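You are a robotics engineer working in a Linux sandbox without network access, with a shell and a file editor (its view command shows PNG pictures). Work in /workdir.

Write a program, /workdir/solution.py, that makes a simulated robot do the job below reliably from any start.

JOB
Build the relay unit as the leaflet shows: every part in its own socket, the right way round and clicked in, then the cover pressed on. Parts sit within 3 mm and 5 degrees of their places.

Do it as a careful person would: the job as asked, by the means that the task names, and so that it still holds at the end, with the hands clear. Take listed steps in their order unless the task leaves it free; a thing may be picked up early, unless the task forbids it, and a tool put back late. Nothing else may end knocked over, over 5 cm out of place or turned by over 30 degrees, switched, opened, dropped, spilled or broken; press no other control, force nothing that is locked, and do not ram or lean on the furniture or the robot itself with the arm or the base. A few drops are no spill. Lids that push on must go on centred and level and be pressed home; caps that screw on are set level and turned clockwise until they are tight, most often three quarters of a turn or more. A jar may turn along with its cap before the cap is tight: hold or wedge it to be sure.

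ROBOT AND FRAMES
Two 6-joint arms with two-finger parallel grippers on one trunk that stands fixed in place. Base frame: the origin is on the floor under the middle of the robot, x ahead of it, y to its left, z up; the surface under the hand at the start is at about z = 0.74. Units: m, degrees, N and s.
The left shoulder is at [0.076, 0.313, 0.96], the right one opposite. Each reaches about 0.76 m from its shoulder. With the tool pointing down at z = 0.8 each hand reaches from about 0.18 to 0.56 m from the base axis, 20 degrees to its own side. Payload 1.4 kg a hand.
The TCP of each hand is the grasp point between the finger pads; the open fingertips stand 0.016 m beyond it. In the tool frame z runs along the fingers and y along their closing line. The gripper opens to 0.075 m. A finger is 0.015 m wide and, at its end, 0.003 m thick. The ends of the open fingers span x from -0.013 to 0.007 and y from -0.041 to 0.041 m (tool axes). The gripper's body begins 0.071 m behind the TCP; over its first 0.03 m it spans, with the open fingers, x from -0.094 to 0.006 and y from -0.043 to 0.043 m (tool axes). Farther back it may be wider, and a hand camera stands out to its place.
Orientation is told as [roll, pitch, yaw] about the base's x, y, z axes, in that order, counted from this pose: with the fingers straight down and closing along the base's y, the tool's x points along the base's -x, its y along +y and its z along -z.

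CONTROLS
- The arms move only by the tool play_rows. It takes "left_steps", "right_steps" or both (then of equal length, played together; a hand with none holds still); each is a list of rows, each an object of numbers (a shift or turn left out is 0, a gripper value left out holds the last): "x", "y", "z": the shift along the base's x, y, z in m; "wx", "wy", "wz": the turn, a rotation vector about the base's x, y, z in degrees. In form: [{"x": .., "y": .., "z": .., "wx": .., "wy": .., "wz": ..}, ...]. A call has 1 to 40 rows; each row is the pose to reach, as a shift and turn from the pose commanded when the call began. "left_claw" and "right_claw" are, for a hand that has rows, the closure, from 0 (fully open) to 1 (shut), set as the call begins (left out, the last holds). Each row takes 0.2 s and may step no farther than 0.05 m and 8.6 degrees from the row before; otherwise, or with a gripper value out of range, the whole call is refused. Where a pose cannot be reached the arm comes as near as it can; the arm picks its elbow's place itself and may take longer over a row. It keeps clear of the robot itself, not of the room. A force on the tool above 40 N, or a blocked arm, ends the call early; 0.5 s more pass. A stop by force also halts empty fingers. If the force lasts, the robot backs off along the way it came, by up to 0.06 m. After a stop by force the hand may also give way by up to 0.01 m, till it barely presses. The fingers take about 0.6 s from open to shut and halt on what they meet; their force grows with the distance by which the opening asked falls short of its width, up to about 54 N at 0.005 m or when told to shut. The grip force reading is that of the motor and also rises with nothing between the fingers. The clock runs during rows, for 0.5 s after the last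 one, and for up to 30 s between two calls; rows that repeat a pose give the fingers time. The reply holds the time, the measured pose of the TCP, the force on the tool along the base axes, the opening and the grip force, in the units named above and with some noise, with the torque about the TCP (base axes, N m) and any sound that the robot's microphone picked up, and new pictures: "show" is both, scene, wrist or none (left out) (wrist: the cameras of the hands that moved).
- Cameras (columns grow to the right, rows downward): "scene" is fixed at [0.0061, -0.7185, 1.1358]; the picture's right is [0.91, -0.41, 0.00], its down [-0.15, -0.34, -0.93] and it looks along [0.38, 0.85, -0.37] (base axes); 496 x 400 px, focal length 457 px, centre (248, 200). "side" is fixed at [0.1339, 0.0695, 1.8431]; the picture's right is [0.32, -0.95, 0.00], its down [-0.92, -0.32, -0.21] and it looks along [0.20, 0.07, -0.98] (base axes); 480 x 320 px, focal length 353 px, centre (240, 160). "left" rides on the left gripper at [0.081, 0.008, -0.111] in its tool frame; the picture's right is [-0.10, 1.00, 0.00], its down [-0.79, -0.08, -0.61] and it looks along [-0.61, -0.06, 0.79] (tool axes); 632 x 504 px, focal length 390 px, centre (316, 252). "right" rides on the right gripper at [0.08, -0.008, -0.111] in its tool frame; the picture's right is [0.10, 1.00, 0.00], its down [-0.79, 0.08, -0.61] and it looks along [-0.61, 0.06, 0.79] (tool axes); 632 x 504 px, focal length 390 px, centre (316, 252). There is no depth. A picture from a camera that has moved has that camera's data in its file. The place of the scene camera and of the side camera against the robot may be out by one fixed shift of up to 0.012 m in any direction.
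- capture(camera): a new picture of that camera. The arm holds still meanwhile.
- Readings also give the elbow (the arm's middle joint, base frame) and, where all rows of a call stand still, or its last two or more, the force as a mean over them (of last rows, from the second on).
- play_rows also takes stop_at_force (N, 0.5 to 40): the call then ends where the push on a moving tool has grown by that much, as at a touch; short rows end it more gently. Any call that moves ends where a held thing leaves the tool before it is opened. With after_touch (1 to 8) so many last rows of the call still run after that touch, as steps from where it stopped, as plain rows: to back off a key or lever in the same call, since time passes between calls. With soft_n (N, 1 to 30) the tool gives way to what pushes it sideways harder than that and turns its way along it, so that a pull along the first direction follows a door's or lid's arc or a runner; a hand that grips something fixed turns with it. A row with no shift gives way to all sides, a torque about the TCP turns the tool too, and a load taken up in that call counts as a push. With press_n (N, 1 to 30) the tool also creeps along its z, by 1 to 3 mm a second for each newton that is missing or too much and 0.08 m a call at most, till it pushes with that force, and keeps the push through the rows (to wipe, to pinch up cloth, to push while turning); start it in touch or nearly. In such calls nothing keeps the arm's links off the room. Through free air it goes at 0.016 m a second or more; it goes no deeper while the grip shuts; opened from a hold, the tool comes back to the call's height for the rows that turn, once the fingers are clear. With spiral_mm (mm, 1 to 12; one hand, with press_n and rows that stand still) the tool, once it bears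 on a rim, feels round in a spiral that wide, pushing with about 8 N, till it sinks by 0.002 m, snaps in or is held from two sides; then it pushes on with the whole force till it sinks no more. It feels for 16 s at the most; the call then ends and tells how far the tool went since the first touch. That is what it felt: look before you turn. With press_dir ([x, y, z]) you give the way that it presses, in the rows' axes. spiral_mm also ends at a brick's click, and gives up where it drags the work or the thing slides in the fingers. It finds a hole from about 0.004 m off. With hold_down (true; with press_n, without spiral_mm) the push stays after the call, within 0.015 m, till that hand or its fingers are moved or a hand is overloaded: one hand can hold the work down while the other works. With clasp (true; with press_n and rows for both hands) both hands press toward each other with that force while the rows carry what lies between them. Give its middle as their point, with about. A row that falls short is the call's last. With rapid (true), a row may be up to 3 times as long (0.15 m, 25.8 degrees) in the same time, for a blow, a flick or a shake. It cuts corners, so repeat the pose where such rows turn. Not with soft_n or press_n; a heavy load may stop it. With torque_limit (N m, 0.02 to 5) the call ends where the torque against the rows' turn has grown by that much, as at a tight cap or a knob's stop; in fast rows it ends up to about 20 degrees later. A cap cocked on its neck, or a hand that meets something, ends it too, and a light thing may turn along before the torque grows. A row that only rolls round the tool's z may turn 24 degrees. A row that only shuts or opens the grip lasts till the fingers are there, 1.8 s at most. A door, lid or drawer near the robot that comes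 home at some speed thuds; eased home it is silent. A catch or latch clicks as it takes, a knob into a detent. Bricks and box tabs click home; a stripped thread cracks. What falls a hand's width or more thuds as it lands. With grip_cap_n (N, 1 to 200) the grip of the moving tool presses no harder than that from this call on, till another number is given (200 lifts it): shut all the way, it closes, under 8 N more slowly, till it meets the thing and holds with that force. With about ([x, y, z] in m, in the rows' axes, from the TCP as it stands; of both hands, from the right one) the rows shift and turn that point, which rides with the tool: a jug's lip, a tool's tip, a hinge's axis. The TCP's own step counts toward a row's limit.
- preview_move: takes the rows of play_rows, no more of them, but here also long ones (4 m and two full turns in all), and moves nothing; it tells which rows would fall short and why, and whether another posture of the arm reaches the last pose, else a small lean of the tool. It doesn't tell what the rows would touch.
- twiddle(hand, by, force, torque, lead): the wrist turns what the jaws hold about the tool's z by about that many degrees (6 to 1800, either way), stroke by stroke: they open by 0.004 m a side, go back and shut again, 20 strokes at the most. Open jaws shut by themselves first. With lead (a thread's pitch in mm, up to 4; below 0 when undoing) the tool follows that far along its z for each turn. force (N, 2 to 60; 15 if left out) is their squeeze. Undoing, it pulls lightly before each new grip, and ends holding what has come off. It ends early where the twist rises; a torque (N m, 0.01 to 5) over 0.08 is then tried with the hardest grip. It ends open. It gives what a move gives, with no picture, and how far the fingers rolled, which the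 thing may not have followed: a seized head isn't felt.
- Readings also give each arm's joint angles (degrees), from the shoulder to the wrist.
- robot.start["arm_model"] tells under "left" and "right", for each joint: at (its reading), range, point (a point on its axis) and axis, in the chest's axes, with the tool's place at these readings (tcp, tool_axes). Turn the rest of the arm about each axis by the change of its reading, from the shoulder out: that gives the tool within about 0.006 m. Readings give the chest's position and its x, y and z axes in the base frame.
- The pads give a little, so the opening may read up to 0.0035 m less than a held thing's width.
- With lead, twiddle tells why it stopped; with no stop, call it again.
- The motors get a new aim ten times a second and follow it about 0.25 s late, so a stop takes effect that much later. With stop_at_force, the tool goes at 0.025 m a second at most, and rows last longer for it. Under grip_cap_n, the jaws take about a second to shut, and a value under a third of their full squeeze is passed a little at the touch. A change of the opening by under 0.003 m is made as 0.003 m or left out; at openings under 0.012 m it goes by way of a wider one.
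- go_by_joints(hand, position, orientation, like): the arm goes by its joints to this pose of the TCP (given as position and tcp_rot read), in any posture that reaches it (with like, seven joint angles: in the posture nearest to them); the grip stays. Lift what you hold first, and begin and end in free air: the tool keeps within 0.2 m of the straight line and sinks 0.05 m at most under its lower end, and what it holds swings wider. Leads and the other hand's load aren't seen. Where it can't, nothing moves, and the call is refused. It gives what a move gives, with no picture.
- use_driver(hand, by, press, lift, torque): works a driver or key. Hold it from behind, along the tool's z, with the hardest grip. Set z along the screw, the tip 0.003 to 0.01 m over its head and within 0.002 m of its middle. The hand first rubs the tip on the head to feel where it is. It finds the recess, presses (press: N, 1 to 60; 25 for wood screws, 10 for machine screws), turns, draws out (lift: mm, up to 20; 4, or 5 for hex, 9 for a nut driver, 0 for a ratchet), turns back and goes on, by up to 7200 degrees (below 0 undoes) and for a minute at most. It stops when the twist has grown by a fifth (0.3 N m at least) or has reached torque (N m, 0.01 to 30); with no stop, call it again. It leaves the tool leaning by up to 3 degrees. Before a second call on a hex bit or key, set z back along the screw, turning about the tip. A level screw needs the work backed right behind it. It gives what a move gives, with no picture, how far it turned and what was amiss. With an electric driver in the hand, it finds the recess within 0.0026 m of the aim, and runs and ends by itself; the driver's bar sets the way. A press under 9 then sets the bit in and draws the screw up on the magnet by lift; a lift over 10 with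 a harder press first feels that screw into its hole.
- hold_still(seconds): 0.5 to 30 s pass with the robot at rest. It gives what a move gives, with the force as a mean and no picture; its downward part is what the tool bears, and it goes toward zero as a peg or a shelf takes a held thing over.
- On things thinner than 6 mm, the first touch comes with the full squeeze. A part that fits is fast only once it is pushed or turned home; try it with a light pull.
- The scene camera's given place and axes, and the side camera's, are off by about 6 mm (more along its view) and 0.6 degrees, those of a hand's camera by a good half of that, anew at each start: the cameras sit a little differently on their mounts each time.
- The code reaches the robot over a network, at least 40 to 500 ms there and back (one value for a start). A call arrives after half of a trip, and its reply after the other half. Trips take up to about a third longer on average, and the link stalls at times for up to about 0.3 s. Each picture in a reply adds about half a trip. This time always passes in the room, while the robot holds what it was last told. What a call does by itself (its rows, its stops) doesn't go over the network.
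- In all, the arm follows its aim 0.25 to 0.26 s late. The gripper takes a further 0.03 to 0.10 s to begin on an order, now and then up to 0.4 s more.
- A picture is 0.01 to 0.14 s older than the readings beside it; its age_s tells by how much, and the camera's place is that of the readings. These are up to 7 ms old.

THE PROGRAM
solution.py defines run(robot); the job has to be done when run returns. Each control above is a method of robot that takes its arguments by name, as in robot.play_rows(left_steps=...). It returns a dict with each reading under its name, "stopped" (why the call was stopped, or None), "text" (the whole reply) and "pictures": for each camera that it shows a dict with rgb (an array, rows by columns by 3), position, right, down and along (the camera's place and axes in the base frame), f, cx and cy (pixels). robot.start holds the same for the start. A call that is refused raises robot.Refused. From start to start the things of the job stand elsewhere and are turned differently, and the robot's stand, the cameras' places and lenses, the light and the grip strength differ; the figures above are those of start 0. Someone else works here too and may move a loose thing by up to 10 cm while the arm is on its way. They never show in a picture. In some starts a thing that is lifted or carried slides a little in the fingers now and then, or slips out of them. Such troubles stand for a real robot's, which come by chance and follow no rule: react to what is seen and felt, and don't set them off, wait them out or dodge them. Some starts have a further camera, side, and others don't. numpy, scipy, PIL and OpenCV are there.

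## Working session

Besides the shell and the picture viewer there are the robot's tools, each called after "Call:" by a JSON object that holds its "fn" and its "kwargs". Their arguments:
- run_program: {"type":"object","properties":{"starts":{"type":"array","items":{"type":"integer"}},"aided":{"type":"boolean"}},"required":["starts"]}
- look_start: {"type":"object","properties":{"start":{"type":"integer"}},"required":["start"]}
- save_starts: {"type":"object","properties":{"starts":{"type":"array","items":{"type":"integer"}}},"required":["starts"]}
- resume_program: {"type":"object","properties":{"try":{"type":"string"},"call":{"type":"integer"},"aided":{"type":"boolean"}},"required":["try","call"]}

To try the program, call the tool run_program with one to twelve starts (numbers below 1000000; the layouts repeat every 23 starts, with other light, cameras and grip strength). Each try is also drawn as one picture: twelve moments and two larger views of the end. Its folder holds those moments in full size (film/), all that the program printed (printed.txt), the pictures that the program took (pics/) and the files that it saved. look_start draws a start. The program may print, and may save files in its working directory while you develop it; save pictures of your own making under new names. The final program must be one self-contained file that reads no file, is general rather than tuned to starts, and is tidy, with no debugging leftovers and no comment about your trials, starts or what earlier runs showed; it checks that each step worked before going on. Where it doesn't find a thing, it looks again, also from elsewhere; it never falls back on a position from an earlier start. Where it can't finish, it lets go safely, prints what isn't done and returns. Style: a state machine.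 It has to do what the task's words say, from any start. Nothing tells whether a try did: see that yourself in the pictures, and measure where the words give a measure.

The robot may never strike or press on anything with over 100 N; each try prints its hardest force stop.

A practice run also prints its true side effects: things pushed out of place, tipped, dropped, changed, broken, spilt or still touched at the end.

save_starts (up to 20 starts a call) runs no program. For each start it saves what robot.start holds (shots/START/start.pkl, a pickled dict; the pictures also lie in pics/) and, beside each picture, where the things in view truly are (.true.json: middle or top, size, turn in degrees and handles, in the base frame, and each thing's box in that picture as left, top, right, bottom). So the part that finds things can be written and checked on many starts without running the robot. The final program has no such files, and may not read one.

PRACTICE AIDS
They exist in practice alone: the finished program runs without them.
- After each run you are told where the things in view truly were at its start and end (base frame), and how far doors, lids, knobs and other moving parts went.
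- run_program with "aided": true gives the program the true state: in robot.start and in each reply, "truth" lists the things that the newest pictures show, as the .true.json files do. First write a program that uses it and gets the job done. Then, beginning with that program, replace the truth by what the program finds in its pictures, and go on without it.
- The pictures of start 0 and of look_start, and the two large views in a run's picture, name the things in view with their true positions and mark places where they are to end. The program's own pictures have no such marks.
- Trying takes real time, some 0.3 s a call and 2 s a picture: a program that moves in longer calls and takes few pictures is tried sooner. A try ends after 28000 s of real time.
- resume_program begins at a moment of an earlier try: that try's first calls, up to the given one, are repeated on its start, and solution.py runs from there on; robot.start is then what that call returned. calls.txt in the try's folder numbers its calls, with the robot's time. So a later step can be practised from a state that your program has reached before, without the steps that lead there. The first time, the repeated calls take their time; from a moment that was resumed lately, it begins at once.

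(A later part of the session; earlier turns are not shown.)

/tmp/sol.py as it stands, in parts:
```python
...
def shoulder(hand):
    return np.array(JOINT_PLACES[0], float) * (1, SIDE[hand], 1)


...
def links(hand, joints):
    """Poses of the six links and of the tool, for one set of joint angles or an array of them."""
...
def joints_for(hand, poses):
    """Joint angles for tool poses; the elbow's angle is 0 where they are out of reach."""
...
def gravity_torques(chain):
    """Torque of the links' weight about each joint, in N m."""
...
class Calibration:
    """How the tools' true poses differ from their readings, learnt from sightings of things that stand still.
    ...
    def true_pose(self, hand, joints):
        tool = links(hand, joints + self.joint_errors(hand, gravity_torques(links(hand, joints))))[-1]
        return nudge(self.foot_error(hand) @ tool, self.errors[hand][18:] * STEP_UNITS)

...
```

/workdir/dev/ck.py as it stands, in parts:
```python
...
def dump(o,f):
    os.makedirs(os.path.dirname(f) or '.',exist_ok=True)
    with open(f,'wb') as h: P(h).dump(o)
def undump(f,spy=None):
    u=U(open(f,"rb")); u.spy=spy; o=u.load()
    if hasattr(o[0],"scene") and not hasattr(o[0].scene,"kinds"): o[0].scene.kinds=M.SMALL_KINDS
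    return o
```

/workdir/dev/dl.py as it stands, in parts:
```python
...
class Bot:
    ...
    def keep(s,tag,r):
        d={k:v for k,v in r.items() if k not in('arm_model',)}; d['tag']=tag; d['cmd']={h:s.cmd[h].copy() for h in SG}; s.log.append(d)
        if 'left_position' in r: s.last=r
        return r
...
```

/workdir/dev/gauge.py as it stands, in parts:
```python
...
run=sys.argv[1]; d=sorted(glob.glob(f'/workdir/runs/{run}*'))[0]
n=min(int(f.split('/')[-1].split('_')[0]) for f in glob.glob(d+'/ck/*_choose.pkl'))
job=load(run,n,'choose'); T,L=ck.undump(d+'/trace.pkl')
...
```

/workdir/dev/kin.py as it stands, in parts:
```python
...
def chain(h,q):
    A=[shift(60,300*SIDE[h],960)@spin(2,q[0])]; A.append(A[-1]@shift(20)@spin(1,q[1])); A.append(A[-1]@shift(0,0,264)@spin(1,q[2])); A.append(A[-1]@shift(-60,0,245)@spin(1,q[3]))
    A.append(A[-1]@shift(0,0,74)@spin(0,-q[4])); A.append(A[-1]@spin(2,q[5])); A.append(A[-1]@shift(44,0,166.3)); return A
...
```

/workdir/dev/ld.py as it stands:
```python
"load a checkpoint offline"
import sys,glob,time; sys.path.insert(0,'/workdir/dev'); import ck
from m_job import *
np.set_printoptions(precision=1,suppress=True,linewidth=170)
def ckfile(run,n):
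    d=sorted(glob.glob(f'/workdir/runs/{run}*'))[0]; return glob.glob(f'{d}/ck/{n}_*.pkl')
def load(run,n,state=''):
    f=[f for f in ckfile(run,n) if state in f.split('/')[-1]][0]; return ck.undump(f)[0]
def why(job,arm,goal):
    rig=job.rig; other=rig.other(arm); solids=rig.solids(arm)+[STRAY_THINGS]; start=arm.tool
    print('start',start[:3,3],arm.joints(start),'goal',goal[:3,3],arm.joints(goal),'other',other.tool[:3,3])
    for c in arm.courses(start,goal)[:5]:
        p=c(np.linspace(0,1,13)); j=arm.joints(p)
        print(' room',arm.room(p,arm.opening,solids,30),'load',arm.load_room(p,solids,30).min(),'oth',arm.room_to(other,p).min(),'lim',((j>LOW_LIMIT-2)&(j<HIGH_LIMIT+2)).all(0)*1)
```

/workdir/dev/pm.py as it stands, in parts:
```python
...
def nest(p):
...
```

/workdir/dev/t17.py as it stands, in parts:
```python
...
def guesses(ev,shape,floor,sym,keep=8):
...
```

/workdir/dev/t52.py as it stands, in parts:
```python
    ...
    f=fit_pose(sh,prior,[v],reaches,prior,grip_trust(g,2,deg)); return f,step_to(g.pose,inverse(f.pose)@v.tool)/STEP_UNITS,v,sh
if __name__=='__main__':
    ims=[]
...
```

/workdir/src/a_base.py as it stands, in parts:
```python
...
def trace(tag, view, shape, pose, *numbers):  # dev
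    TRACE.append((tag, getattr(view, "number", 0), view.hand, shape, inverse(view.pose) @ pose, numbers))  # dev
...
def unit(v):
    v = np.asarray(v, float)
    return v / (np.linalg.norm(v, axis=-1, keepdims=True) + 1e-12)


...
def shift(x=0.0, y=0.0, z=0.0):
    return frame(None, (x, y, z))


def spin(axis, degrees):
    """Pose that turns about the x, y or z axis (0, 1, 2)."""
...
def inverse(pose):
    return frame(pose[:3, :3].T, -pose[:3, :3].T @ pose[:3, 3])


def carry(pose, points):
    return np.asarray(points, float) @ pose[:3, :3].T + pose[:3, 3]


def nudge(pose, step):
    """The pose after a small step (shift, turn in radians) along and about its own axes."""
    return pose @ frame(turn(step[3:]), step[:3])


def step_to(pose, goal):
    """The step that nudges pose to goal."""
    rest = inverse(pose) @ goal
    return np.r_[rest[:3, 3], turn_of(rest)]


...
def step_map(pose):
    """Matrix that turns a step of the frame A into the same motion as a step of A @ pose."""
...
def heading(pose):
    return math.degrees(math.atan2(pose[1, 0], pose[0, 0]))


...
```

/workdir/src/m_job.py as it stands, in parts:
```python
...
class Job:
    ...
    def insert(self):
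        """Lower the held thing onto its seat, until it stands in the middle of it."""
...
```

```bash
cd /workdir; cat > dev/pin.py <<'EOF'
"pin.py RUN x y : calibration with the nest pinned to the truth"
import sys; sys.path.insert(0,'/workdir/dev')
from ld import *
run=sys.argv[1]; d=sorted(glob.glob(f'/workdir/runs/{run}*'))[0]
n=min(int(f.split('/')[-1].split('_')[0]) for f in glob.glob(d+'/ck/*_choose.pkl'))
job=load(run,n,'choose'); c=job.scene.calibration
def report(c):
    tot=0
    for name,hand,joints,seen,w,sl in c.sightings:
        m=step_to(c.marks[name],c.true_pose(hand,joints)@seen); tot+=m@w@m
        if len(sys.argv)>4: print(name,hand,joints,m/STEP_UNITS,round(m@w@m,1))
    for h in SIDE: e=c.errors[h]; print(h,e[:6],np.round(e[6:12],2).tolist(),e[12:18],e[18:],'prior %.1f'%((e/c.SPREAD)**2).sum())
    print('data %.1f of %d'%(tot,6*len(c.sightings)),{k:(v[:2,3].round(1).tolist(),round(heading(v),1)) for k,v in c.marks.items()})
report(c)
pin=shift(float(sys.argv[2]),float(sys.argv[3]),TABLE)@spin(2,-90)
class P(Calibration):
    def solve(self, rounds=6):
        hands, names = list(SIDE), list(self.marks)
        spread = np.concatenate([self.SPREAD] * 2 + [(self.ON_TABLE if k!='nest' else np.array([.5,.5,1,.1,.1,.1])) * STEP_UNITS for k in names])
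        for number in range(rounds):
            now = np.concatenate([self.errors[hand] for hand in hands] + [step_to(self.guesses[name], self.marks[name]) for name in names])
            normal, push = np.diag(1 / spread ** 2), -now / spread ** 2
            for name, hand, joints, seen, weight, slopes in self.sightings:
                miss = step_to(self.marks[name], self.true_pose(hand, joints) @ seen)
                rows, first, mark = np.zeros((6, len(now))), 24 * hands.index(hand), 48 + 6 * names.index(name)
                rows[:, first:first + 24], rows[:, mark:mark + 6] = step_map(seen) @ slopes, -np.eye(6)
                normal += rows.T @ weight @ rows; push -= rows.T @ weight @ miss
            change = np.linalg.solve(normal, push)
            for i, hand in enumerate(hands): self.errors[hand] = self.errors[hand] + change[24 * i:24 * i + 24]
            for i, name in enumerate(names): self.marks[name] = nudge(self.marks[name], change[48 + 6 * i:54 + 6 * i])
c.__class__=P; c.guesses['nest']=pin; c.solve(); report(c)
EOF
python dev/pin.py 039_start9 533 51 v; python dev/pin.py 039_start5 482 -51;  python dev/pin.py 039_start6 483 -50
```

```text
nest left [-44.6   7.5 101.1  71.1  -0.4   0.4] [ 0.1 -0.1 -0.2  0.  -0.  -0.1] 0.5
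nest left [ -4.8   7.5 101.4  71.2  -0.1  -0.2] [ 1.2  0.5 -0.7  0.3 -0.1 -0.2] 3.6
nest left [-30.   36.7  66.5  68.5  -0.2   0.2] [-0.6  0.5 -0.2  0.  -0.1  0.1] 3.8
nest right [  4.9   7.8 101.1  71.2   0.2  -0.4] [-0.  -0.1 -0.   0.1 -0.1  0. ] 0.3
nest right [ 44.7   6.7 102.   71.1   0.8  -0.1] [-0.8  2.3 -2.   0.5 -0.1 -0.1] 2.2
nest right [30.  37.  65.7 68.9  0.3  0.3] [ 0.2  0.1  0.2 -0.   0.  -0. ] 0.5
right tray right [-24.8   7.8 101.   71.4  -0.4   0.3] [ 0.3  0.3  0.2 -0.1 -0.1 -0. ] 1.3
left tray right [30.  37.  65.7 68.9  0.3  0.3] [-0.9  0.2 -0.6 -0.   0.1 -0. ] 0.3
right tray right [ 4.9 37.8 65.1 68.9 -0.2  0. ] [ 0.6 -0.2  0.1  0.   0.1 -0.1] 2.8
right tray right [-14.9  37.3  66.4  68.2  -0.2   0.1] [-0.3  0.8 -0.7  0.2  0.1  0. ] 2.0
right tray right [ -9.9   7.8 100.9  71.   -0.1   0.1] [ 0.2 -1.8  1.1 -0.4  0.2  0.2] 3.3
left tray left [ 24.8   7.6 101.2  71.3   0.3   0. ] [-0.7 -0.6  0.5 -0.2 -0.4 -0.5] 5.1
right tray left [-30.   36.7  66.5  68.5  -0.2   0.2] [-1.8 -0.8  1.1  0.2  0.2  0.3] 5.1
left tray left [-5.1 37.3 65.7 69.   0.  -0.2] [ 1.3 -0.3  0.2 -0.4  0.8  0.5] 20.0
left tray left [15.1 37.5 65.8 68.4  0.1 -0. ] [-0.2  0.4 -0.2 -0.1 -0.2 -0.1] 2.3
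left [ 2.   0.1  0.   0.1  1.3 -0.6] [0.0, 0.01, 0.02, 0.03, 0.01, 0.0] [ 0.5 -0.8 -0.   0.1  0.   0. ] [ 0.1  0.1 -0.1  0.1 -0.1 -0. ] prior 3.1
right [ 2.4 -0.2 -0.3 -5.1 -0.4  1.3] [0.0, 0.01, -0.14, 0.05, 0.0, 0.0] [-0.7  0.7 -0.3  0.2  0.4  0. ] [-0.  -0.2  0.2 -0.2 -0.1  0.1] prior 8.9
data 53.2 of 90 {'nest': ([540.0, 71.5], -87.5), 'left tray': ([593.6, 339.6], -87.5), 'right tray': ([574.4, -239.2], -86.7)}
nest left [-44.6   7.5 101.1  71.1  -0.4   0.4] [ 0.1 -0.1 -0.3  0.  -0.  -0. ] 0.3
nest left [ -4.8   7.5 101.4  71.2  -0.1  -0.2] [ 1.   0.5 -0.6  0.3 -0.1 -0.1] 2.4
nest left [-30.   36.7  66.5  68.5  -0.2   0.2] [-0.9  0.8 -0.3  0.1 -0.1  0.2] 8.3
nest right [  4.9   7.8 101.1  71.2   0.2  -0.4] [-0.9  0.3 -0.4  0.1 -0.1  0.1] 2.7
nest right [ 44.7   6.7 102.   71.1   0.8  -0.1] [-0.4  2.9 -2.2  0.4  0.1  0.1] 4.2
nest right [30.  37.  65.7 68.9  0.3  0.3] [ 0.2  0.2  0.3 -0.1  0.1  0.1] 2.1
right tray right [-24.8   7.8 101.   71.4  -0.4   0.3] [-0.2  1.  -0.3 -0.  -0.3 -0. ] 4.1
left tray right [30.  37.  65.7 68.9  0.3  0.3] [-0.5  0.1 -0.4 -0.2  0.1  0. ] 0.8
right tray right [ 4.9 37.8 65.1 68.9 -0.2  0. ] [ 0.9 -0.2  0.1 -0.   0.1 -0.2] 4.9
right tray right [-14.9  37.3  66.4  68.2  -0.2   0.1] [-0.7  1.1 -0.7  0.2  0.   0. ] 4.5
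right tray right [ -9.9   7.8 100.9  71.   -0.1   0.1] [ 0.1 -1.4  0.9 -0.3  0.1  0.2] 2.5
left tray left [ 24.8   7.6 101.2  71.3   0.3   0. ] [-0.7 -0.7  0.5 -0.2 -0.5 -0.6] 6.0
right tray left [-30.   36.7  66.5  68.5  -0.2   0.2] [-0.9 -1.   1.   0.3  0.3  0.2] 6.0
left tray left [-5.1 37.3 65.7 69.   0.  -0.2] [ 1.2 -0.1  0.  -0.3  0.7  0.4] 16.4
left tray left [15.1 37.5 65.8 68.4  0.1 -0. ] [-0.5  0.3 -0.3 -0.  -0.3 -0.2] 3.9
left [ 0.   0.2 -0.   0.1  1.2 -0.6] [0.0, 0.0, -0.0, -0.03, 0.01, 0.0] [ 2.9 -2.9 -0.   0.1 -0.   0. ] [ 0.1  0.1 -0.1  0.1 -0.1 -0. ] prior 4.9
right [ 0.3 -1.2 -0.3 -5.  -0.3  1.3] [0.0, 0.02, -0.03, 0.23, -0.03, 0.0] [-16.4  -0.6  -0.4   0.1   0.8   0. ] [ 0.5 -0.2  0.1 -0.2 -0.3  0.1] prior 77.1
data 69.0 of 90 {'nest': ([533.8, 51.2], -89.8), 'left tray': ([597.6, 317.4], -89.7), 'right tray': ([556.8, -259.4], -88.8)}
left [-0.6  0.6 -0.5  0.9  0.6 -0.7] [0.0, 0.02, -0.19, 0.21, -0.0, -0.0] [-0.2  0.6  0.1  0.3  0.3 -0. ] [-0.3  0.1 -0.3  0.1  0.1 -0. ] prior 3.1
right [-0.4  0.2  0.2  0.4  0.5  1.2] [0.0, 0.04, 0.04, -0.03, 0.01, -0.0] [ 0.1 -0.6  0.2 -0.1 -0.6 -0. ] [-0.7 -0.1  0.3 -0.1  0.3  0. ] prior 3.6
data 57.5 of 72 {'nest': ([478.9, -52.8], -90.5), 'left tray': ([534.1, 224.1], -95.2), 'right tray': ([541.1, -317.7], -90.4)}
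left [-0.2  0.7 -0.5  0.9  0.6 -0.8] [0.0, 0.02, -0.19, 0.17, -0.0, -0.0] [-0.2 -0.2  0.1  0.3  0.3 -0. ] [-0.4  0.1 -0.3  0.   0.1 -0. ] prior 2.8
right [-0.1  0.3  0.2  0.2  0.5  1.1] [0.0, 0.04, 0.05, -0.03, 0.03, -0.0] [ 3.9 -1.4  0.3 -0.1 -0.8 -0. ] [-0.9 -0.1  0.4 -0.1  0.4  0. ] prior 10.0
data 55.7 of 72 {'nest': ([481.8, -50.9], -90.1), 'left tray': ([535.0, 226.4], -94.8), 'right tray': ([545.8, -315.5], -90.0)}
left [-2.2  0.2 -0.2 -1.1  2.4 -4.9] [0.0, 0.03, -0.09, 0.03, -0.0, -0.0] [-0.7  0.6 -0.   0.1 -0.  -0. ] [-0.1  0.  -0.  -0.   0.  -0.1] prior 7.1
right [-2.3  0.2 -0.3  3.   1.9  1.6] [0.0, 0.0, 0.03, 0.73, -0.02, 0.0] [ 0.6 -0.5 -0.2 -0.1  0.5 -0. ] [-0.1  0.3 -0.6  0.3  0.  -0.1] prior 10.1
data 56.3 of 60 {'nest': ([474.9, -61.5], -91.8), 'left tray': ([546.8, 199.9], -91.9), 'right tray': ([530.3, -327.5], -91.7)}
left [-0.9  0.  -0.1 -1.1  2.5 -5.1] [0.0, 0.03, -0.03, -0.03, -0.0, -0.0] [-1.4  1.2 -0.   0.1 -0.1 -0. ] [ 0.1  0.1  0.  -0.  -0.  -0.1] prior 6.3
right [-0.8  0.9 -0.5  3.   2.   1.6] [0.0, -0.02, -0.02, 0.86, -0.0, 0.0] [12.5 -0.9 -0.3 -0.   0.3 -0. ] [-0.4  0.4 -0.7  0.4  0.1 -0.1] prior 49.6
data 60.2 of 60 {'nest': ([482.3, -50.0], -90.2), 'left tray': ([546.7, 213.3], -90.3), 'right tray': ([544.6, -315.2], -90.2)}
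```

```bash
cd /workdir; cat dev/ck.py; grep -n "def trace" -A8 src/*.py; cat dev/sv.py
```

```text
"dev: call logging and checkpoints"
import sys; sys.path.insert(0,'/workdir/src')
import pickle,io,os,time,glob,numpy as np
import c_models as M, b_shape as B
KINDS={k.name:k for k in [M.NEST,M.LEFT_TRAY,M.RIGHT_TRAY,M.REST,M.LEAFLET,M.BOARD,M.COVER]+M.SMALL_KINDS}
class Spy:
    def __init__(s,robot): s.r=robot; s.start=robot.start; s.Refused=robot.Refused; s.n=0; s.log=[]; s.tag=''; s.last=robot.start; s.spent=0
    def __getattr__(s,name):
        def call(**kw):
            t=time.time(); r=getattr(s.r,name)(**kw); s.n+=1; s.spent+=time.time()-t
            d={k:v for k,v in r.items() if k!='pictures'}; d.update(n=s.n,call=name,kw={k:(v[-1],len(v)) if k.endswith('steps') else v for k,v in kw.items()},tag=s.tag); s.log.append(d)
            if name!='capture': s.last=r
            return r
        return call
    def extra(s,r=None):
        return [l for l in (r or s.last)['text'].split('\n') if l and not l.startswith(('clock','left_','right_','chest','left joints','right joints'))]
class P(pickle.Pickler):
    def persistent_id(s,o):
        if isinstance(o,M.Kind) and o.name in KINDS: return ('kind',o.name)
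        if isinstance(o,Spy): return ('spy',)
        if isinstance(o,B.Shape):
            if o is M.PALM: return ('palm',)
            for k in KINDS.values():
                if k.shape is o: return ('shape',k.name)
class U(pickle.Unpickler):
    def persistent_load(s,i): return {'kind':lambda:KINDS[i[1]],'spy':lambda:s.spy,'palm':lambda:M.PALM,'shape':lambda:KINDS[i[1]].shape}[i[0]]()
def dump(o,f):
    os.makedirs(os.path.dirname(f) or '.',exist_ok=True)
    with open(f,'wb') as h: P(h).dump(o)
def undump(f,spy=None):
    u=U(open(f,"rb")); u.spy=spy; o=u.load()
    if hasattr(o[0],"scene") and not hasattr(o[0].scene,"kinds"): o[0].scene.kinds=M.SMALL_KINDS
    return o
src/a_base.py:12:def trace(tag, view, shape, pose, *numbers):  # dev
src/a_base.py-13-    TRACE.append((tag, getattr(view, "number", 0), view.hand, shape, inverse(view.pose) @ pose, numbers))  # dev
src/a_base.py-14-def say(*words):  # dev
src/a_base.py-15-    print("   ", *(f"{word:.2f}" if isinstance(word, float) else word for word in words), file=open("log.txt", "a"))  # dev
src/a_base.py-16-
src/a_base.py-17-# ----------------------------------------------------------------------------- frames (mm, degrees)
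src/a_base.py-18-
src/a_base.py-19-TABLE = 740.0
src/a_base.py-20-UP = np.array([0.0, 0.0, 1.0])
"survey views of a run, offline"
import sys; sys.path.insert(0,'/workdir/dev')
from ld import *
import tr,json
from PIL import Image
def view_at(run,job,n,L=None):
    L=L or ck.undump(tr.rundir(run)+'/trace.pkl')[1]
    rgb,j=tr.picture(run,n,None); cap=[l for l in L if l['n']==n][0]; arm=copy.copy(job.arms[cap['kw']['camera']])
    r=[l for l in L if l['n']<n and l['call']!='capture'][-1]; name=arm.name
    roll,pitch,yaw=r[name+'_tcp_rot']; reading=shift(*1000*np.array(r[name+'_position']))@spin(2,yaw)@spin(1,pitch)@spin(0,roll)@spin(1,180)
    v=View(dict(rgb=rgb,f=j['f'],cx=j['cx'],cy=j['cy']),None); v.hand,v.mount,v.joints,v.number=name,arm.mount,joints_for(name,reading),n
    v.blockers=[(fingers_shape(round(2000*r[name+'_opening'])/2),arm.mount),(PALM,arm.mount)]; job.scene.place_views([v])
    if not balance(v): v.gain=arm.gain
    return v
def survey(run):
    n=min(int(f.split('/')[-1].split('_')[0]) for f in glob.glob(tr.rundir(run)+'/ck/*_choose.pkl')); job=load(run,n,'choose')
    L=ck.undump(tr.rundir(run)+'/trace.pkl')[1]
    return job,[view_at(run,job,l['n'],L) for l in L if l['call']=='capture' and l['n']<=n],L
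def show(ims,f='a'): Image.fromarray(np.hstack([np.clip(i,0,255).astype(np.uint8) for i in ims])).save(f'/workdir/view/{f}.png')
```

```bash
cd /workdir; cat > dev/truthset.py <<'EOF'
"truthset.py : sightings with true places -> /workdir/dev/truthset.pkl"
import sys,pickle,os; sys.path.insert(0,'/workdir/dev')
from ld import *
F='/workdir/dev/truthset.pkl'; out=pickle.load(open(F,'rb')) if os.path.exists(F) else {}
for run in sys.argv[1:]:
  for d in sorted(glob.glob(f'/workdir/runs/{run}*')):
    r=d.split('/')[-1]
    n0=min(int(f.split('/')[-1].split('_')[0]) for f in glob.glob(d+'/ck/*_choose.pkl'))
    job=load(r,n0,'choose'); T,L=ck.undump(d+'/trace.pkl'); byn={l['n']:l for l in L}; last=None; prev={}
    for l in L:
        prev[l['n']]=last
        if l['call']!='capture': last=l
    rows=[]
    for tag,n,hand,shape,local,nums in T:
        if tag not in('thing','first','review') or nums[-1]<0.75 or n not in byn: continue
        kind=next((k for k in ck.KINDS.values() if k.shape is shape),BOARD)
        if kind is COVER or kind is NEST: continue
        R=prev[n]; roll,pitch,yaw=R[hand+'_tcp_rot']; reading=shift(*1000*np.array(R[hand+'_position']))@spin(2,yaw)@spin(1,pitch)@spin(0,roll)@spin(1,180)
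        joints=joints_for(hand,reading); seen=inverse(job.arms[hand].mount)@local
        est=job.scene.calibration.true_pose(hand,joints)@seen; mid=BOARD.shape.middle if kind is BOARD else kind.shape.middle
        c=[t for t in byn[n].get('truth',[]) if t['name']==kind.name or (kind is BOARD and 'board' in t['name'])]
        if not c: continue
        t=min(c,key=lambda t:np.linalg.norm(np.array(t['centre'])*1000-carry(est,mid))); p=np.array(t['centre'])*1000
        if np.linalg.norm(p-carry(est,mid))>60 or (len(c)>1 and sorted(np.linalg.norm(np.array(u['centre'])*1000-p) for u in c)[1]<55): continue
        if kind is BOARD and shape is BOARD.shape and abs(p[2]-775)>1: continue
        rows.append(dict(n=n,hand=hand,joints=joints,seen=seen,mid=mid,true=p,yaw=t.get('yaw'),board=kind is BOARD,name=kind.name,eye=inverse(job.arms[hand].mount)[:3,3],est=carry(est,mid),state=byn[n]['tag'],force=R[hand+'_contact_force']))
    out[r]=dict(rows=rows,sightings=[s[:5] for s in job.scene.calibration.sightings],errors=job.scene.calibration.errors,marks=job.scene.calibration.marks); print(r,len(rows))
pickle.dump(out,open(F,'wb'))
EOF
python dev/truthset.py 035 039; python - <<'EOF'
import pickle,numpy as np
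np.set_printoptions(precision=1,suppress=True,linewidth=170)
D=pickle.load(open('/workdir/dev/truthset.pkl','rb'))
for r in D['039_start9']['rows']:
    if r['hand']=='right' : print(r['n'],r['state'],r['name'],r['joints'],r['true'],r['est']-r['true'])
EOF
```

```text
035_start10 176
035_start11 262
035_start4 183
035_start5 146
035_start6 98
035_start7 249
035_start8 173
035_start9 90
039_start5 179
039_start6 194
039_start9 146
64 insert board [13.2 32.7 81.3 50.4 34.8 42.9] [533.  50. 775.] [ 7.5 22.6  0.7]
67 push board [13.2 32.7 81.3 50.4 34.8 42.9] [533.  50. 775.] [ 7.4 22.9  0.1]
71 release board [13.2 32.7 81.3 50.4 34.8 42.9] [533.  50. 775.] [ 7.5 23.4 -0.8]
96 inspect orange relay [ 46.5  52.7  69.2  58.6   8.8 -30.4] [346.  16. 746.] [ 9.5 12.7  0.6]
99 pick orange relay [ 49.1  55.9  66.5  63.2   0.9 -39.4] [346.  16. 746.] [ 9.2 12.9  0.9]
101 pick orange relay [ 49.5  57.3  67.4  60.9   0.3 -39.6] [346.  16. 746.] [ 9.2 13.   0.8]
103 pick orange relay [ 49.5  57.4  67.7  60.7   0.3 -39.5] [346.  16. 746.] [ 9.1 13.1  0.8]
163 inspect blue relay [ 47.4  49.3  75.2  53.5   6.5 -29.4] [347.  17. 746.] [ 8.7 13.5  0.5]
166 pick blue relay [ 49.4  56.2  65.8  63.6   0.6 -39.4] [347.  17. 746.] [ 9.1 14.1  0.8]
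168 pick blue relay [ 49.4  57.7  66.4  61.5   0.5 -39.4] [347.  17. 746.] [ 9.4 14.   0.8]
235 inspect blue relay [ 47.5  49.1  75.2  53.2   6.2 -29.5] [347.  18. 746.] [ 9.8 13.3  0.5]
238 pick blue relay [ 49.4  56.8  64.9  64.3   0.7 -40.4] [347.  18. 746.] [ 9.5 13.8  0.7]
240 pick blue relay [ 49.7  57.7  66.6  61.2   0.4 -40.4] [347.  18. 746.] [ 9.4 13.8  0.7]
318 pick orange relay [34.5 56.3 69.8 65.8 14.2 65. ] [346.  15. 746.] [ 7.2 16.8  0.8]
320 pick orange relay [34.9 58.7 69.1 63.5 14.2 65.5] [346.  15. 746.] [ 6.2 17.5  0.6]
322 pick orange relay [35.1 59.6 68.3 64.2 14.4 66.1] [346.  15. 746.] [ 6.  17.6  0.4]
369 inspect red fuse [  4.8  65.9  54.9  24.8  -3.4 -87.3] [ 747. -310.  742.] [27.2 31.8  0.4]
373 inspect red fuse [ -1.7  66.8  50.8  29.   13.1 -87.4] [ 747. -310.  742.] [27.1 31.9  0.4]
381 inspect red fuse [  4.5  66.6  52.3  26.7  -3.2 -87.1] [ 747. -310.  742.] [26.9 31.5  0.2]
383 inspect red fuse [-5.9 67.2 51.6 26.2  3.5 84.3] [ 747. -310.  742.] [27.5 31.3  0.3]
385 inspect red fuse [ -1.6  67.   50.4  29.7  13.1 -87.6] [ 747. -310.  742.] [26.8 31.5  0.3]
388 drag red fuse [ -0.   80.9  37.3  16.4  15.2 -83.5] [ 747. -310.  742.] [32.8 32.6 -0.9]
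401 inspect red fuse [  4.7  66.1  55.3  23.5  -3.6 -87.2] [ 751. -311.  742.] [26.4 29.3  0.2]
405 inspect red fuse [ -1.8  68.1  48.6  30.1  13.4 -87.6] [ 751. -311.  742.] [28.  33.   0.4]
416 inspect red fuse [  4.4  67.3  52.4  25.   -3.2 -87.2] [ 751. -311.  742.] [26.9 32.2  0.3]
420 inspect red fuse [ -1.6  68.8  47.2  31.1  13.1 -87.3] [ 751. -311.  742.] [28.3 32.5  0.4]
427 inspect red fuse [  4.5  67.4  51.9  25.3  -3.4 -87.2] [ 751. -311.  742.] [26.8 31.8  0.4]
431 inspect red fuse [ -1.6  68.   48.7  29.7  13.2 -87.4] [ 751. -311.  742.] [27.2 32.   0.4]
434 drag red fuse [  2.5  82.4  35.4  17.5   5.7 -95.5] [ 751. -311.  742.] [33.5 33.  -0.5]
446 inspect red fuse [  4.2  70.2  48.   27.5  -3.5 -87.3] [ 757. -313.  742.] [28.1 32.5  0.4]
449 inspect red fuse [-6.  72.2 41.2 32.8  3.3 84.3] [ 757. -313.  742.] [31.5 30.8  0.5]
451 inspect red fuse [ -1.8  73.1  38.   35.8  13.1 -87.1] [ 757. -313.  742.] [31.7 31.9  0.4]
455 drag red fuse [  0.6  85.3  30.8  18.8 -16.5 102. ] [ 757. -313.  742.] [38.3 34.8 -0.8]
461 inspect red fuse [  4.3  72.1  45.6  26.   -3.1 -88. ] [ 757. -313.  742.] [28.2 31.4  0.3]
466 inspect red fuse [ -1.9  71.3  42.3  32.6  13.4 -87.3] [ 757. -313.  742.] [29.1 32.1  0.4]
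474 inspect red fuse [  4.1  71.   44.5  30.3  -3.2 -87.2] [ 757. -313.  742.] [28.2 32.5  0.4]
476 inspect red fuse [-5.9 72.2 40.6 32.6  3.4 84.4] [ 757. -313.  742.] [30.5 30.9  0.5]
478 inspect red fuse [ -1.8  72.5  40.1  34.4  13.2 -87.7] [ 757. -313.  742.] [30.8 32.2  0.4]
487 inspect red fuse [  4.1  70.4  46.1  28.3  -3.  -87.4] [ 757. -313.  742.] [27.7 31.9  0.4]
491 inspect red fuse [ -1.8  71.7  41.1  33.8  13.2 -87.3] [ 757. -313.  742.] [29.6 31.5  0.4]
493 inspect red fuse [  3.1  59.2  56.4  32.  -15.   87.5] [ 757. -313.  742.] [26.6 32.9  0.3]
501 inspect red fuse [  4.2  69.4  49.3  26.6  -2.9 -87.7] [ 757. -313.  742.] [28.6 32.9  0.3]
505 inspect red fuse [ -1.9  72.2  39.4  35.3  13.4 -87.5] [ 757. -313.  742.] [31.1 31.3  0.4]
509 drag red fuse [  2.   84.6  31.9  21.5 -25.1 110.4] [ 757. -313.  742.] [37.7 34.4 -0.9]
516 inspect red fuse [  4.4  73.6  38.5  33.1  -3.1 -87.5] [ 760. -314.  742.] [31.7 31.   0.4]
518 inspect red fuse [-4.3 57.8 60.6 27.1  2.3 85.7] [ 760. -314.  742.] [28.9 30.7 -3.7]
520 inspect red fuse [ -1.9  73.2  39.2  34.7  13.2 -87.5] [ 760. -314.  742.] [32.2 32.5  0.4]
523 drag red fuse [  0.8  85.6  29.5  18.3   6.9 -86.6] [ 760. -314.  742.] [39.9 32.1 -0.2]
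529 inspect red fuse [  2.3  61.5  59.1  27.4  -1.8 -88.5] [ 760. -314.  742.] [26.2 29.   0.3]
533 inspect red fuse [ -2.   72.7  39.3  34.8  13.3 -87.7] [ 760. -314.  742.] [31.1 31.8  0.4]
535 inspect red fuse [  2.9  60.1  55.1  32.1 -14.7  87.3] [ 760. -314.  742.] [27.  33.   0.3]
538 drag red fuse [  3.4  84.2  33.4  15.6  -3.2 -88.6] [ 760. -314.  742.] [34.7 32.4 -0.6]
545 inspect red fuse [  4.1  73.4  41.2  30.5  -3.  -87.6] [ 764. -314.  742.] [30.7 31.   0.3]
547 inspect red fuse [-4.4 58.5 58.9 28.2  2.3 85.7] [ 764. -314.  742.] [26.1 32.3  0.3]
549 inspect red fuse [ -5.1  60.1  54.3  33.4  15.3 -90.1] [ 764. -314.  742.] [25.7 30.8  0.4]
558 inspect red fuse [  3.9  71.1  44.2  29.8  -3.4 -87.3] [ 764. -314.  742.] [29.4 33.2  0.3]
560 inspect red fuse [-4.1 57.8 61.  26.1  2.2 85.8] [ 764. -314.  742.] [25.7 32.1  0.4]
562 inspect red fuse [ -5.2  60.1  54.9  32.8  15.3 -90.3] [ 764. -314.  742.] [26.2 29.3  0.4]
565 drag red fuse [  2.9  86.   29.4  17.5  -3.  -88.9] [ 764. -314.  742.] [37.5 32.5  0.8]
570 inspect red fuse [  2.   65.2  57.7  28.6  -0.9 -89.2] [ 764. -314.  742.] [26.2 29.4  0.3]
572 inspect red fuse [-4.6 55.3 71.  16.2  2.6 85.6] [ 764. -314.  742.] [24.9 31.9  0.3]
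574 inspect red fuse [  3.9  71.7  45.5  28.5  -2.8 -87.3] [ 764. -314.  742.] [28.6 33.1  0.4]
577 drag red fuse [  1.   83.9  34.5  15.5   6.6 -96.6] [ 764. -314.  742.] [33.8 30.2 -0.7]
586 inspect red fuse [  4.2  64.5  59.2  21.9  -3.  -87.7] [ 764. -314.  742.] [26.1 32.5  0.3]
590 inspect red fuse [ -5.2  59.2  56.7  31.4  15.2 -89.9] [ 764. -314.  742.] [25.1 29.7  0.4]
599 inspect red fuse [  3.9  71.7  43.1  30.3  -3.4 -87.3] [ 764. -314.  742.] [29.2 33.1  0.3]
603 inspect red fuse [ -4.9  59.8  55.5  32.4  15.  -90. ] [ 764. -314.  742.] [25.8 29.8  0.4]
605 inspect red fuse [  2.7  60.3  54.   33.6 -14.8  87.4] [ 764. -314.  742.] [27.3 33.6  0.3]
608 drag red fuse [ -0.2  82.5  36.7  15.9 -16.  101.2] [ 764. -314.  742.] [32.7 32.7  0. ]
620 inspect red fuse [  4.1  70.5  44.8  28.3  -3.1 -87.7] [ 764. -314.  742.] [28.9 33.6  0.4]
624 inspect red fuse [ -1.9  73.3  38.   36.1  13.2 -87.5] [ 764. -314.  742.] [31.3 33.1  0.4]
626 inspect red fuse [  3.   62.1  50.6  34.8 -14.9  87.2] [ 764. -314.  742.] [28.2 33.8  0.4]
633 inspect red fuse [  4.1  72.7  42.7  29.6  -3.  -87.5] [ 764. -314.  742.] [29.3 32.5  0.3]
637 inspect red fuse [ -5.1  59.5  55.7  32.5  15.1 -90.2] [ 764. -314.  742.] [25.3 30.1  0.4]
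639 inspect red fuse [  2.8  60.1  54.5  33.3 -15.   87.2] [ 764. -314.  742.] [27.4 33.8  0.4]
647 inspect red fuse [  4.   72.8  40.4  32.4  -3.1 -87.3] [ 764. -314.  742.] [30.9 33.3  0.3]
651 inspect red fuse [ -5.1  60.3  54.3  33.3  15.5 -90.5] [ 764. -314.  742.] [25.6 29.   0.3]
653 inspect red fuse [  2.5  60.2  54.3  33.3 -15.   87.3] [ 764. -314.  742.] [28.4 31.5  0.4]
660 inspect red fuse [  3.9  72.7  42.8  29.1  -2.8 -87.6] [ 764. -314.  742.] [29.6 33.1  0.3]
664 inspect red fuse [ -5.   59.8  54.6  33.4  15.2 -90.5] [ 764. -314.  742.] [25.6 30.2  0.4]
666 inspect red fuse [  2.7  60.2  54.1  33.4 -14.9  87.3] [ 764. -314.  742.] [27.6 33.5  0.4]
669 drag red fuse [-2.8 82.3 36.2 14.3 -6.2 93.3] [ 764. -314.  742.] [31.7 32.8  0.2]
680 inspect red fuse [  3.9  70.6  44.7  28.4  -3.  -87.7] [ 764. -314.  742.] [32.  34.4  0.4]
684 inspect red fuse [ -5.2  59.7  55.7  32.5  15.5 -90.2] [ 764. -314.  742.] [25.  29.4  0.3]
686 inspect red fuse [  2.6  59.9  55.7  32.3 -14.7  87.2] [ 764. -314.  742.] [27.1 33.9  0.3]
694 inspect red fuse [  4.   73.7  39.6  33.8  -3.1 -87.2] [ 764. -314.  742.] [31.1 32.8  0.3]
698 inspect red fuse [ -5.1  60.2  54.   33.3  15.4 -89.9] [ 764. -314.  742.] [25.7 29.9  0.3]
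700 inspect red fuse [  2.6  60.5  53.1  34.5 -14.8  87.1] [ 764. -314.  742.] [27.4 33.4  0.3]
707 inspect red fuse [  4.1  72.5  42.5  30.3  -3.2 -87.7] [ 764. -314.  742.] [29.7 32.7  0.3]
711 inspect red fuse [ -5.1  59.8  54.6  33.3  15.6 -90.2] [ 764. -314.  742.] [24.5 29.8  0.3]
713 inspect red fuse [  2.6  60.2  54.3  33.6 -14.6  87.2] [ 764. -314.  742.] [27.1 34.5  0.3]
716 drag red fuse [-2.7 84.7 30.2 18.1 -6.5 83.6] [ 764. -314.  742.] [35.7 34.1  0.9]
723 inspect red fuse [  2.5  58.8  69.3  14.1  -2.6 -89.3] [ 764. -314.  742.] [23.4 32.   0.3]
727 inspect red fuse [ -5.2  61.4  54.   31.3  15.  -90. ] [ 764. -314.  742.] [25.4 32.1  0.4]
736 inspect red fuse [  4.   70.8  44.9  29.3  -3.  -87.5] [ 764. -314.  742.] [28.1 33.2  0.3]
740 inspect red fuse [ -5.   59.6  56.1  31.9  14.9 -90.1] [ 764. -314.  742.] [24.7 29.2  0.3]
742 inspect red fuse [  2.8  59.9  54.7  33.  -15.   87.3] [ 764. -314.  742.] [27.2 33.5  0.3]
751 inspect red fuse [  4.2  72.8  40.2  32.4  -3.5 -87.2] [ 764. -314.  742.] [28.7 31.6  0.3]
755 inspect red fuse [ -5.2  59.9  54.6  33.2  15.4 -90.2] [ 764. -314.  742.] [25.4 29.6  0.3]
757 inspect red fuse [  2.7  60.2  54.2  33.3 -14.9  87.5] [ 764. -314.  742.] [27.4 34.   0.3]
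764 inspect red fuse [  4.   72.   42.6  29.8  -2.7 -87.5] [ 764. -314.  742.] [29.  33.   0.3]
766 inspect red fuse [-4.2 58.  60.7 26.7  2.4 85.4] [ 764. -314.  742.] [26.5 31.7  0.4]
768 inspect red fuse [ -5.2  60.1  54.8  32.6  15.2 -90.2] [ 764. -314.  742.] [25.2 29.   0.3]
776 inspect red fuse [  3.9  71.9  45.2  28.4  -3.2 -87.2] [ 764. -314.  742.] [29.1 32.8  0.3]
780 inspect red fuse [ -5.2  60.1  54.2  33.6  15.4 -90.3] [ 764. -314.  742.] [25.8 29.6  0.4]
782 inspect red fuse [  2.6  60.5  53.7  33.8 -14.6  87.4] [ 764. -314.  742.] [27.3 34.   0.3]
785 drag red fuse [-2.6 85.1 30.1 18.1 -6.6 83.4] [ 764. -314.  742.] [37.  33.8  0.7]
```

```bash
cd /workdir; cat > dev/errfit.py <<'EOF'
import sys,pickle; sys.path.insert(0,'/workdir/dev')
from ld import *
from scipy.optimize import least_squares
from scipy.spatial.transform import Rotation as Ro
D=pickle.load(open('/workdir/dev/truthset.pkl','rb'))
def jac(chain):
    ax=np.stack([s*l[...,:3,a] for l,(a,s) in zip(chain,JOINT_AXES)],-2); lev=chain[-1][...,None,:3,3]-np.stack([l[...,:3,3] for l in chain[:6]],-2)
    return np.concatenate([np.cross(ax,lev),ax],-1).swapaxes(-1,-2)   # mm/rad, rad/rad
def T(p):
    M=np.eye(4); M[:3,:3]=Ro.from_rotvec(np.radians(p[3:])).as_matrix(); M[:3,3]=p[:3]; return M
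def data(run,hand):
    rows=[r for r in D[run]['rows'] if r['hand']==hand]; keep=[]
    for r in rows:
        if r['state'] in('push','release') or np.linalg.norm(r['force'])>14: continue
        if all(np.abs(r['joints']-k['joints']).max()>3 for k in keep): keep.append(r)
    b=[r for r in D[run]['rows'] if r['board']]; nest=np.median([r['true'] for r in b],0)
    for name,h,j,seen,w in D[run]['sightings']:
        if name=='nest' and h==hand: keep.append(dict(n=0,joints=j,seen=seen,mid=np.array([0,0,20.]),true=np.r_[nest[:2],760],board=True,yaw=-90,eye=rows[0]['eye'],state='survey',name='nest'))
    q=np.array([r['joints'] for r in keep]); ch=links(hand,q)
    return dict(hand=hand,rows=keep,q=q,ch=ch,J=jac(ch),tau=np.array([gravity_torques(links(hand,x)) for x in q]),p=np.array([carry(r['seen'],r['mid']) for r in keep]),true=np.array([r['true'] for r in keep]),
      board=np.array([r['board'] for r in keep]),R=np.array([r['seen'][:3,:3] for r in keep]),eye=rows[0]['eye'])
def tool(d,e,model,g):
    hand,q,J=d['hand'],d['q'],d['J']; dq=e[:6]+(Calibration.USUAL_GIVE+e[6:12])*d['tau']
    if model=='A': P=links(hand,q+dq)[-1]
    elif model=='B':
        P=links(hand,q+dq)[-1]; P[:,:3,3]=d['ch'][-1][:,:3,3]+g[0]*(P[:,:3,3]-d['ch'][-1][:,:3,3])
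    elif model in'CDE':
        v=np.einsum('nij,nj->ni',J[:,:3],np.radians(dq))*(1-g[0])/1000; Jm=J.copy(); Jm[:,:3]/=1000
        if model=='C': Jm[:,3:]*=g[2]; t=np.c_[v,0*v]
        elif model=='D': Jm=Jm[:,:3]*np.array([1,1,1,0,0,0]); t=v
        else: Jm=Jm[:,:3]; t=v
        c=np.einsum('nji,nj->ni',Jm,np.linalg.solve(Jm@Jm.swapaxes(1,2)+g[1]**2*np.eye(Jm.shape[1]),t[...,None])[...,0])
        P=links(hand,q+dq-np.degrees(c))[-1]
    F=shift(*shoulder(hand))
    return F@T(e[12:18]+Calibration.USUAL_LEAN)@inverse(F)@P@T(e[18:24])
RZ=spin(2,-90)[:3,:3]
def resid(d,e,model,g):
    P=tool(d,e,model,g); m=np.einsum('nij,nj->ni',P[:,:3,:3],d['p'])+P[:,:3,3]-d['true']
    ray=np.einsum('nij,nj->ni',P[:,:3,:3],unit(d['p']-d['eye'])); al=(m*ray).sum(1,keepdims=True)
    rot=np.degrees(Ro.from_matrix(P[:,:3,:3]@d['R']@RZ.T).as_rotvec())*d['board'][:,None]
    return m-al*ray*0.6,rot,m
SP=np.r_[3,3,3,4,4,4, 0.01, 0.1, 0.3, 0.5, 0.6, 0.1, 2,2,2, 0.4, 0.5, 0.3, 1.0, 0.5, 1.5, 0.3, 0.3, 0.3]
def fit(d,model,g,sp=SP,e0=None):
    def f(e):
        m,rot,_=resid(d,e,model,g); x=np.r_[m.ravel()/0.8,rot.ravel()/0.3]
        return np.r_[np.sign(x)*np.sqrt(18*(np.sqrt(1+x*x/9)-1)),e/sp]
    s=least_squares(f,np.zeros(24) if e0 is None else e0,max_nfev=12); return s.x,2*s.cost
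SETS={(r,h):data(r,h) for r in D for h in SIDE}
if __name__=='__main__':
    SF=SP.copy(); SF[12:15]=15
    for k,d in SETS.items():
        out=[]
        for model,g,sp in (('A',(),SP),('A',(),SF),('B',(0.2,),SP),('C',(0.2,0.02,0.3),SP),('D',(0.2,0.02),SP),('E',(0.2,0.02),SP)):
            e,c=fit(d,model,g,sp); out.append(f'{model} {c:5.0f}')
            if sp is SF: keep=e
        print(k,len(d['q']),*out,keep[:6],keep[12:15])
EOF
time python dev/errfit.py
```

```text
('035_start10', 'left') 56 A   142 A   135 B   297 C   248 D   181 E   201 [-0.1 -0.1  0.1  1.3  0.5 -1.8] [ 5.   0.6 -3.5]
('035_start10', 'right') 44 A    87 A    85 B   144 C   139 D   116 E   110 [-0.5  0.2  1.  -0.2  1.7 -0. ] [ 2.5 -1.2 -1.3]
('035_start11', 'left') 41 A    93 A    88 B   206 C   183 D   114 E   128 [-0.2  1.5 -0.1  0.8  0.5  1.6] [4.7 0.  0.2]
('035_start11', 'right') 66 A   139 A   125 B   157 C   155 D   183 E   197 [ 0.3  0.7 -0.4 -1.4 -1.1 -0.8] [-7.1  2.  -1.9]
('035_start4', 'left') 38 A   131 A    99 B   159 C   159 D   200 E   194 [ 0.2  1.8  0.2 -3.3  0.2 -3. ] [-12.3  -0.1   0.5]
('035_start4', 'right') 61 A   154 A   150 B   323 C   294 D   206 E   225 [-0.5  1.3 -0.4  1.1  1.4 -1.9] [ 4.   0.8 -0.5]
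('035_start5', 'left') 31 A    74 A    72 B   136 C   124 D    86 E   108 [-0.   1.3 -0.2  0.9  0.  -0.9] [ 3.4  0.5 -1. ]
('035_start5', 'right') 33 A    62 A    54 B   174 C   159 D    79 E   127 [0.  1.2 0.5 0.6 0.5 1.1] [ 5.5 -2.5  1.3]
('035_start6', 'left') 17 A    39 A    37 B    75 C    71 D    74 E    78 [-0.5  0.6 -0.7 -0.3  2.2 -5.2] [-2.5 -0.1 -3.5]
('035_start6', 'right') 21 A    91 A    50 B   308 C   233 D   187 E   204 [-0.5  0.9 -0.9  3.2  1.8  1.5] [13.5 -3.2  1.7]
('035_start7', 'left') 92 A   224 A   212 B   252 C   249 D   311 E   301 [-0.2  0.9  0.  -1.8  0.8 -1.6] [-7.1  0.3  1.3]
('035_start7', 'right') 49 A   113 A   106 B   257 C   217 D   138 E   139 [-0.   0.6  0.4  1.1 -0.4 -1.4] [ 4.8  2.5 -0.7]
('035_start8', 'left') 46 A   183 A   162 B   417 C   402 D   256 E   305 [ 0.6  0.5  1.2  0.7 -2.2 -2. ] [8.7 3.3 1.9]
('035_start8', 'right') 35 A   106 A    98 B   254 C   223 D   148 E   175 [-0.1  2.  -1.4  2.2  0.8 -3.8] [ 6.  -0.6 -1.9]
('035_start9', 'left') 29 A    51 A    49 B    96 C    94 D    77 E    80 [-0.3  0.5  0.9  0.8  1.3 -0.5] [ 3.2 -1.1 -0.9]
('035_start9', 'right') 18 A   224 A    97 B   386 C   374 D   341 E   281 [-0.3  1.7 -0.5 -6.4  0.4  1.1] [-26.   -1.3   5. ]
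('039_start5', 'left') 42 A   106 A   103 B   206 C   177 D   116 E   130 [-0.2  1.4 -0.2  1.   0.4 -0.8] [ 2.9  1.5 -2.4]
('039_start5', 'right') 49 A   117 A   113 B   322 C   300 D   140 E   177 [ 0.   2.5 -0.2  1.   0.5  1.1] [ 3.6 -2.5  0.9]
('039_start6', 'left') 32 A    66 A    63 B   128 C   126 D   121 E   124 [-0.6  0.8 -0.5 -0.8  2.4 -5.1] [-3.2  0.9 -1.9]
('039_start6', 'right') 57 A   175 A   131 B   669 C   527 D   368 E   478 [-0.5  0.8 -0.3  3.9  1.9  1.6] [13.3 -3.4 -3.8]
('039_start9', 'left') 23 A    49 A    47 B    83 C    81 D    68 E    70 [-0.3  0.5  0.8  0.6  1.2 -0.6] [ 3.1 -1.   0.8]
('039_start9', 'right') 38 A   537 A   299 B   634 C   657 D   740 E   568 [ 0.2  7.  -7.5 -4.3 -0.4  1.3] [-33.8  -6.    4.7]
real	0m13.344s
user	0m15.517s
sys	0m0.094s
```

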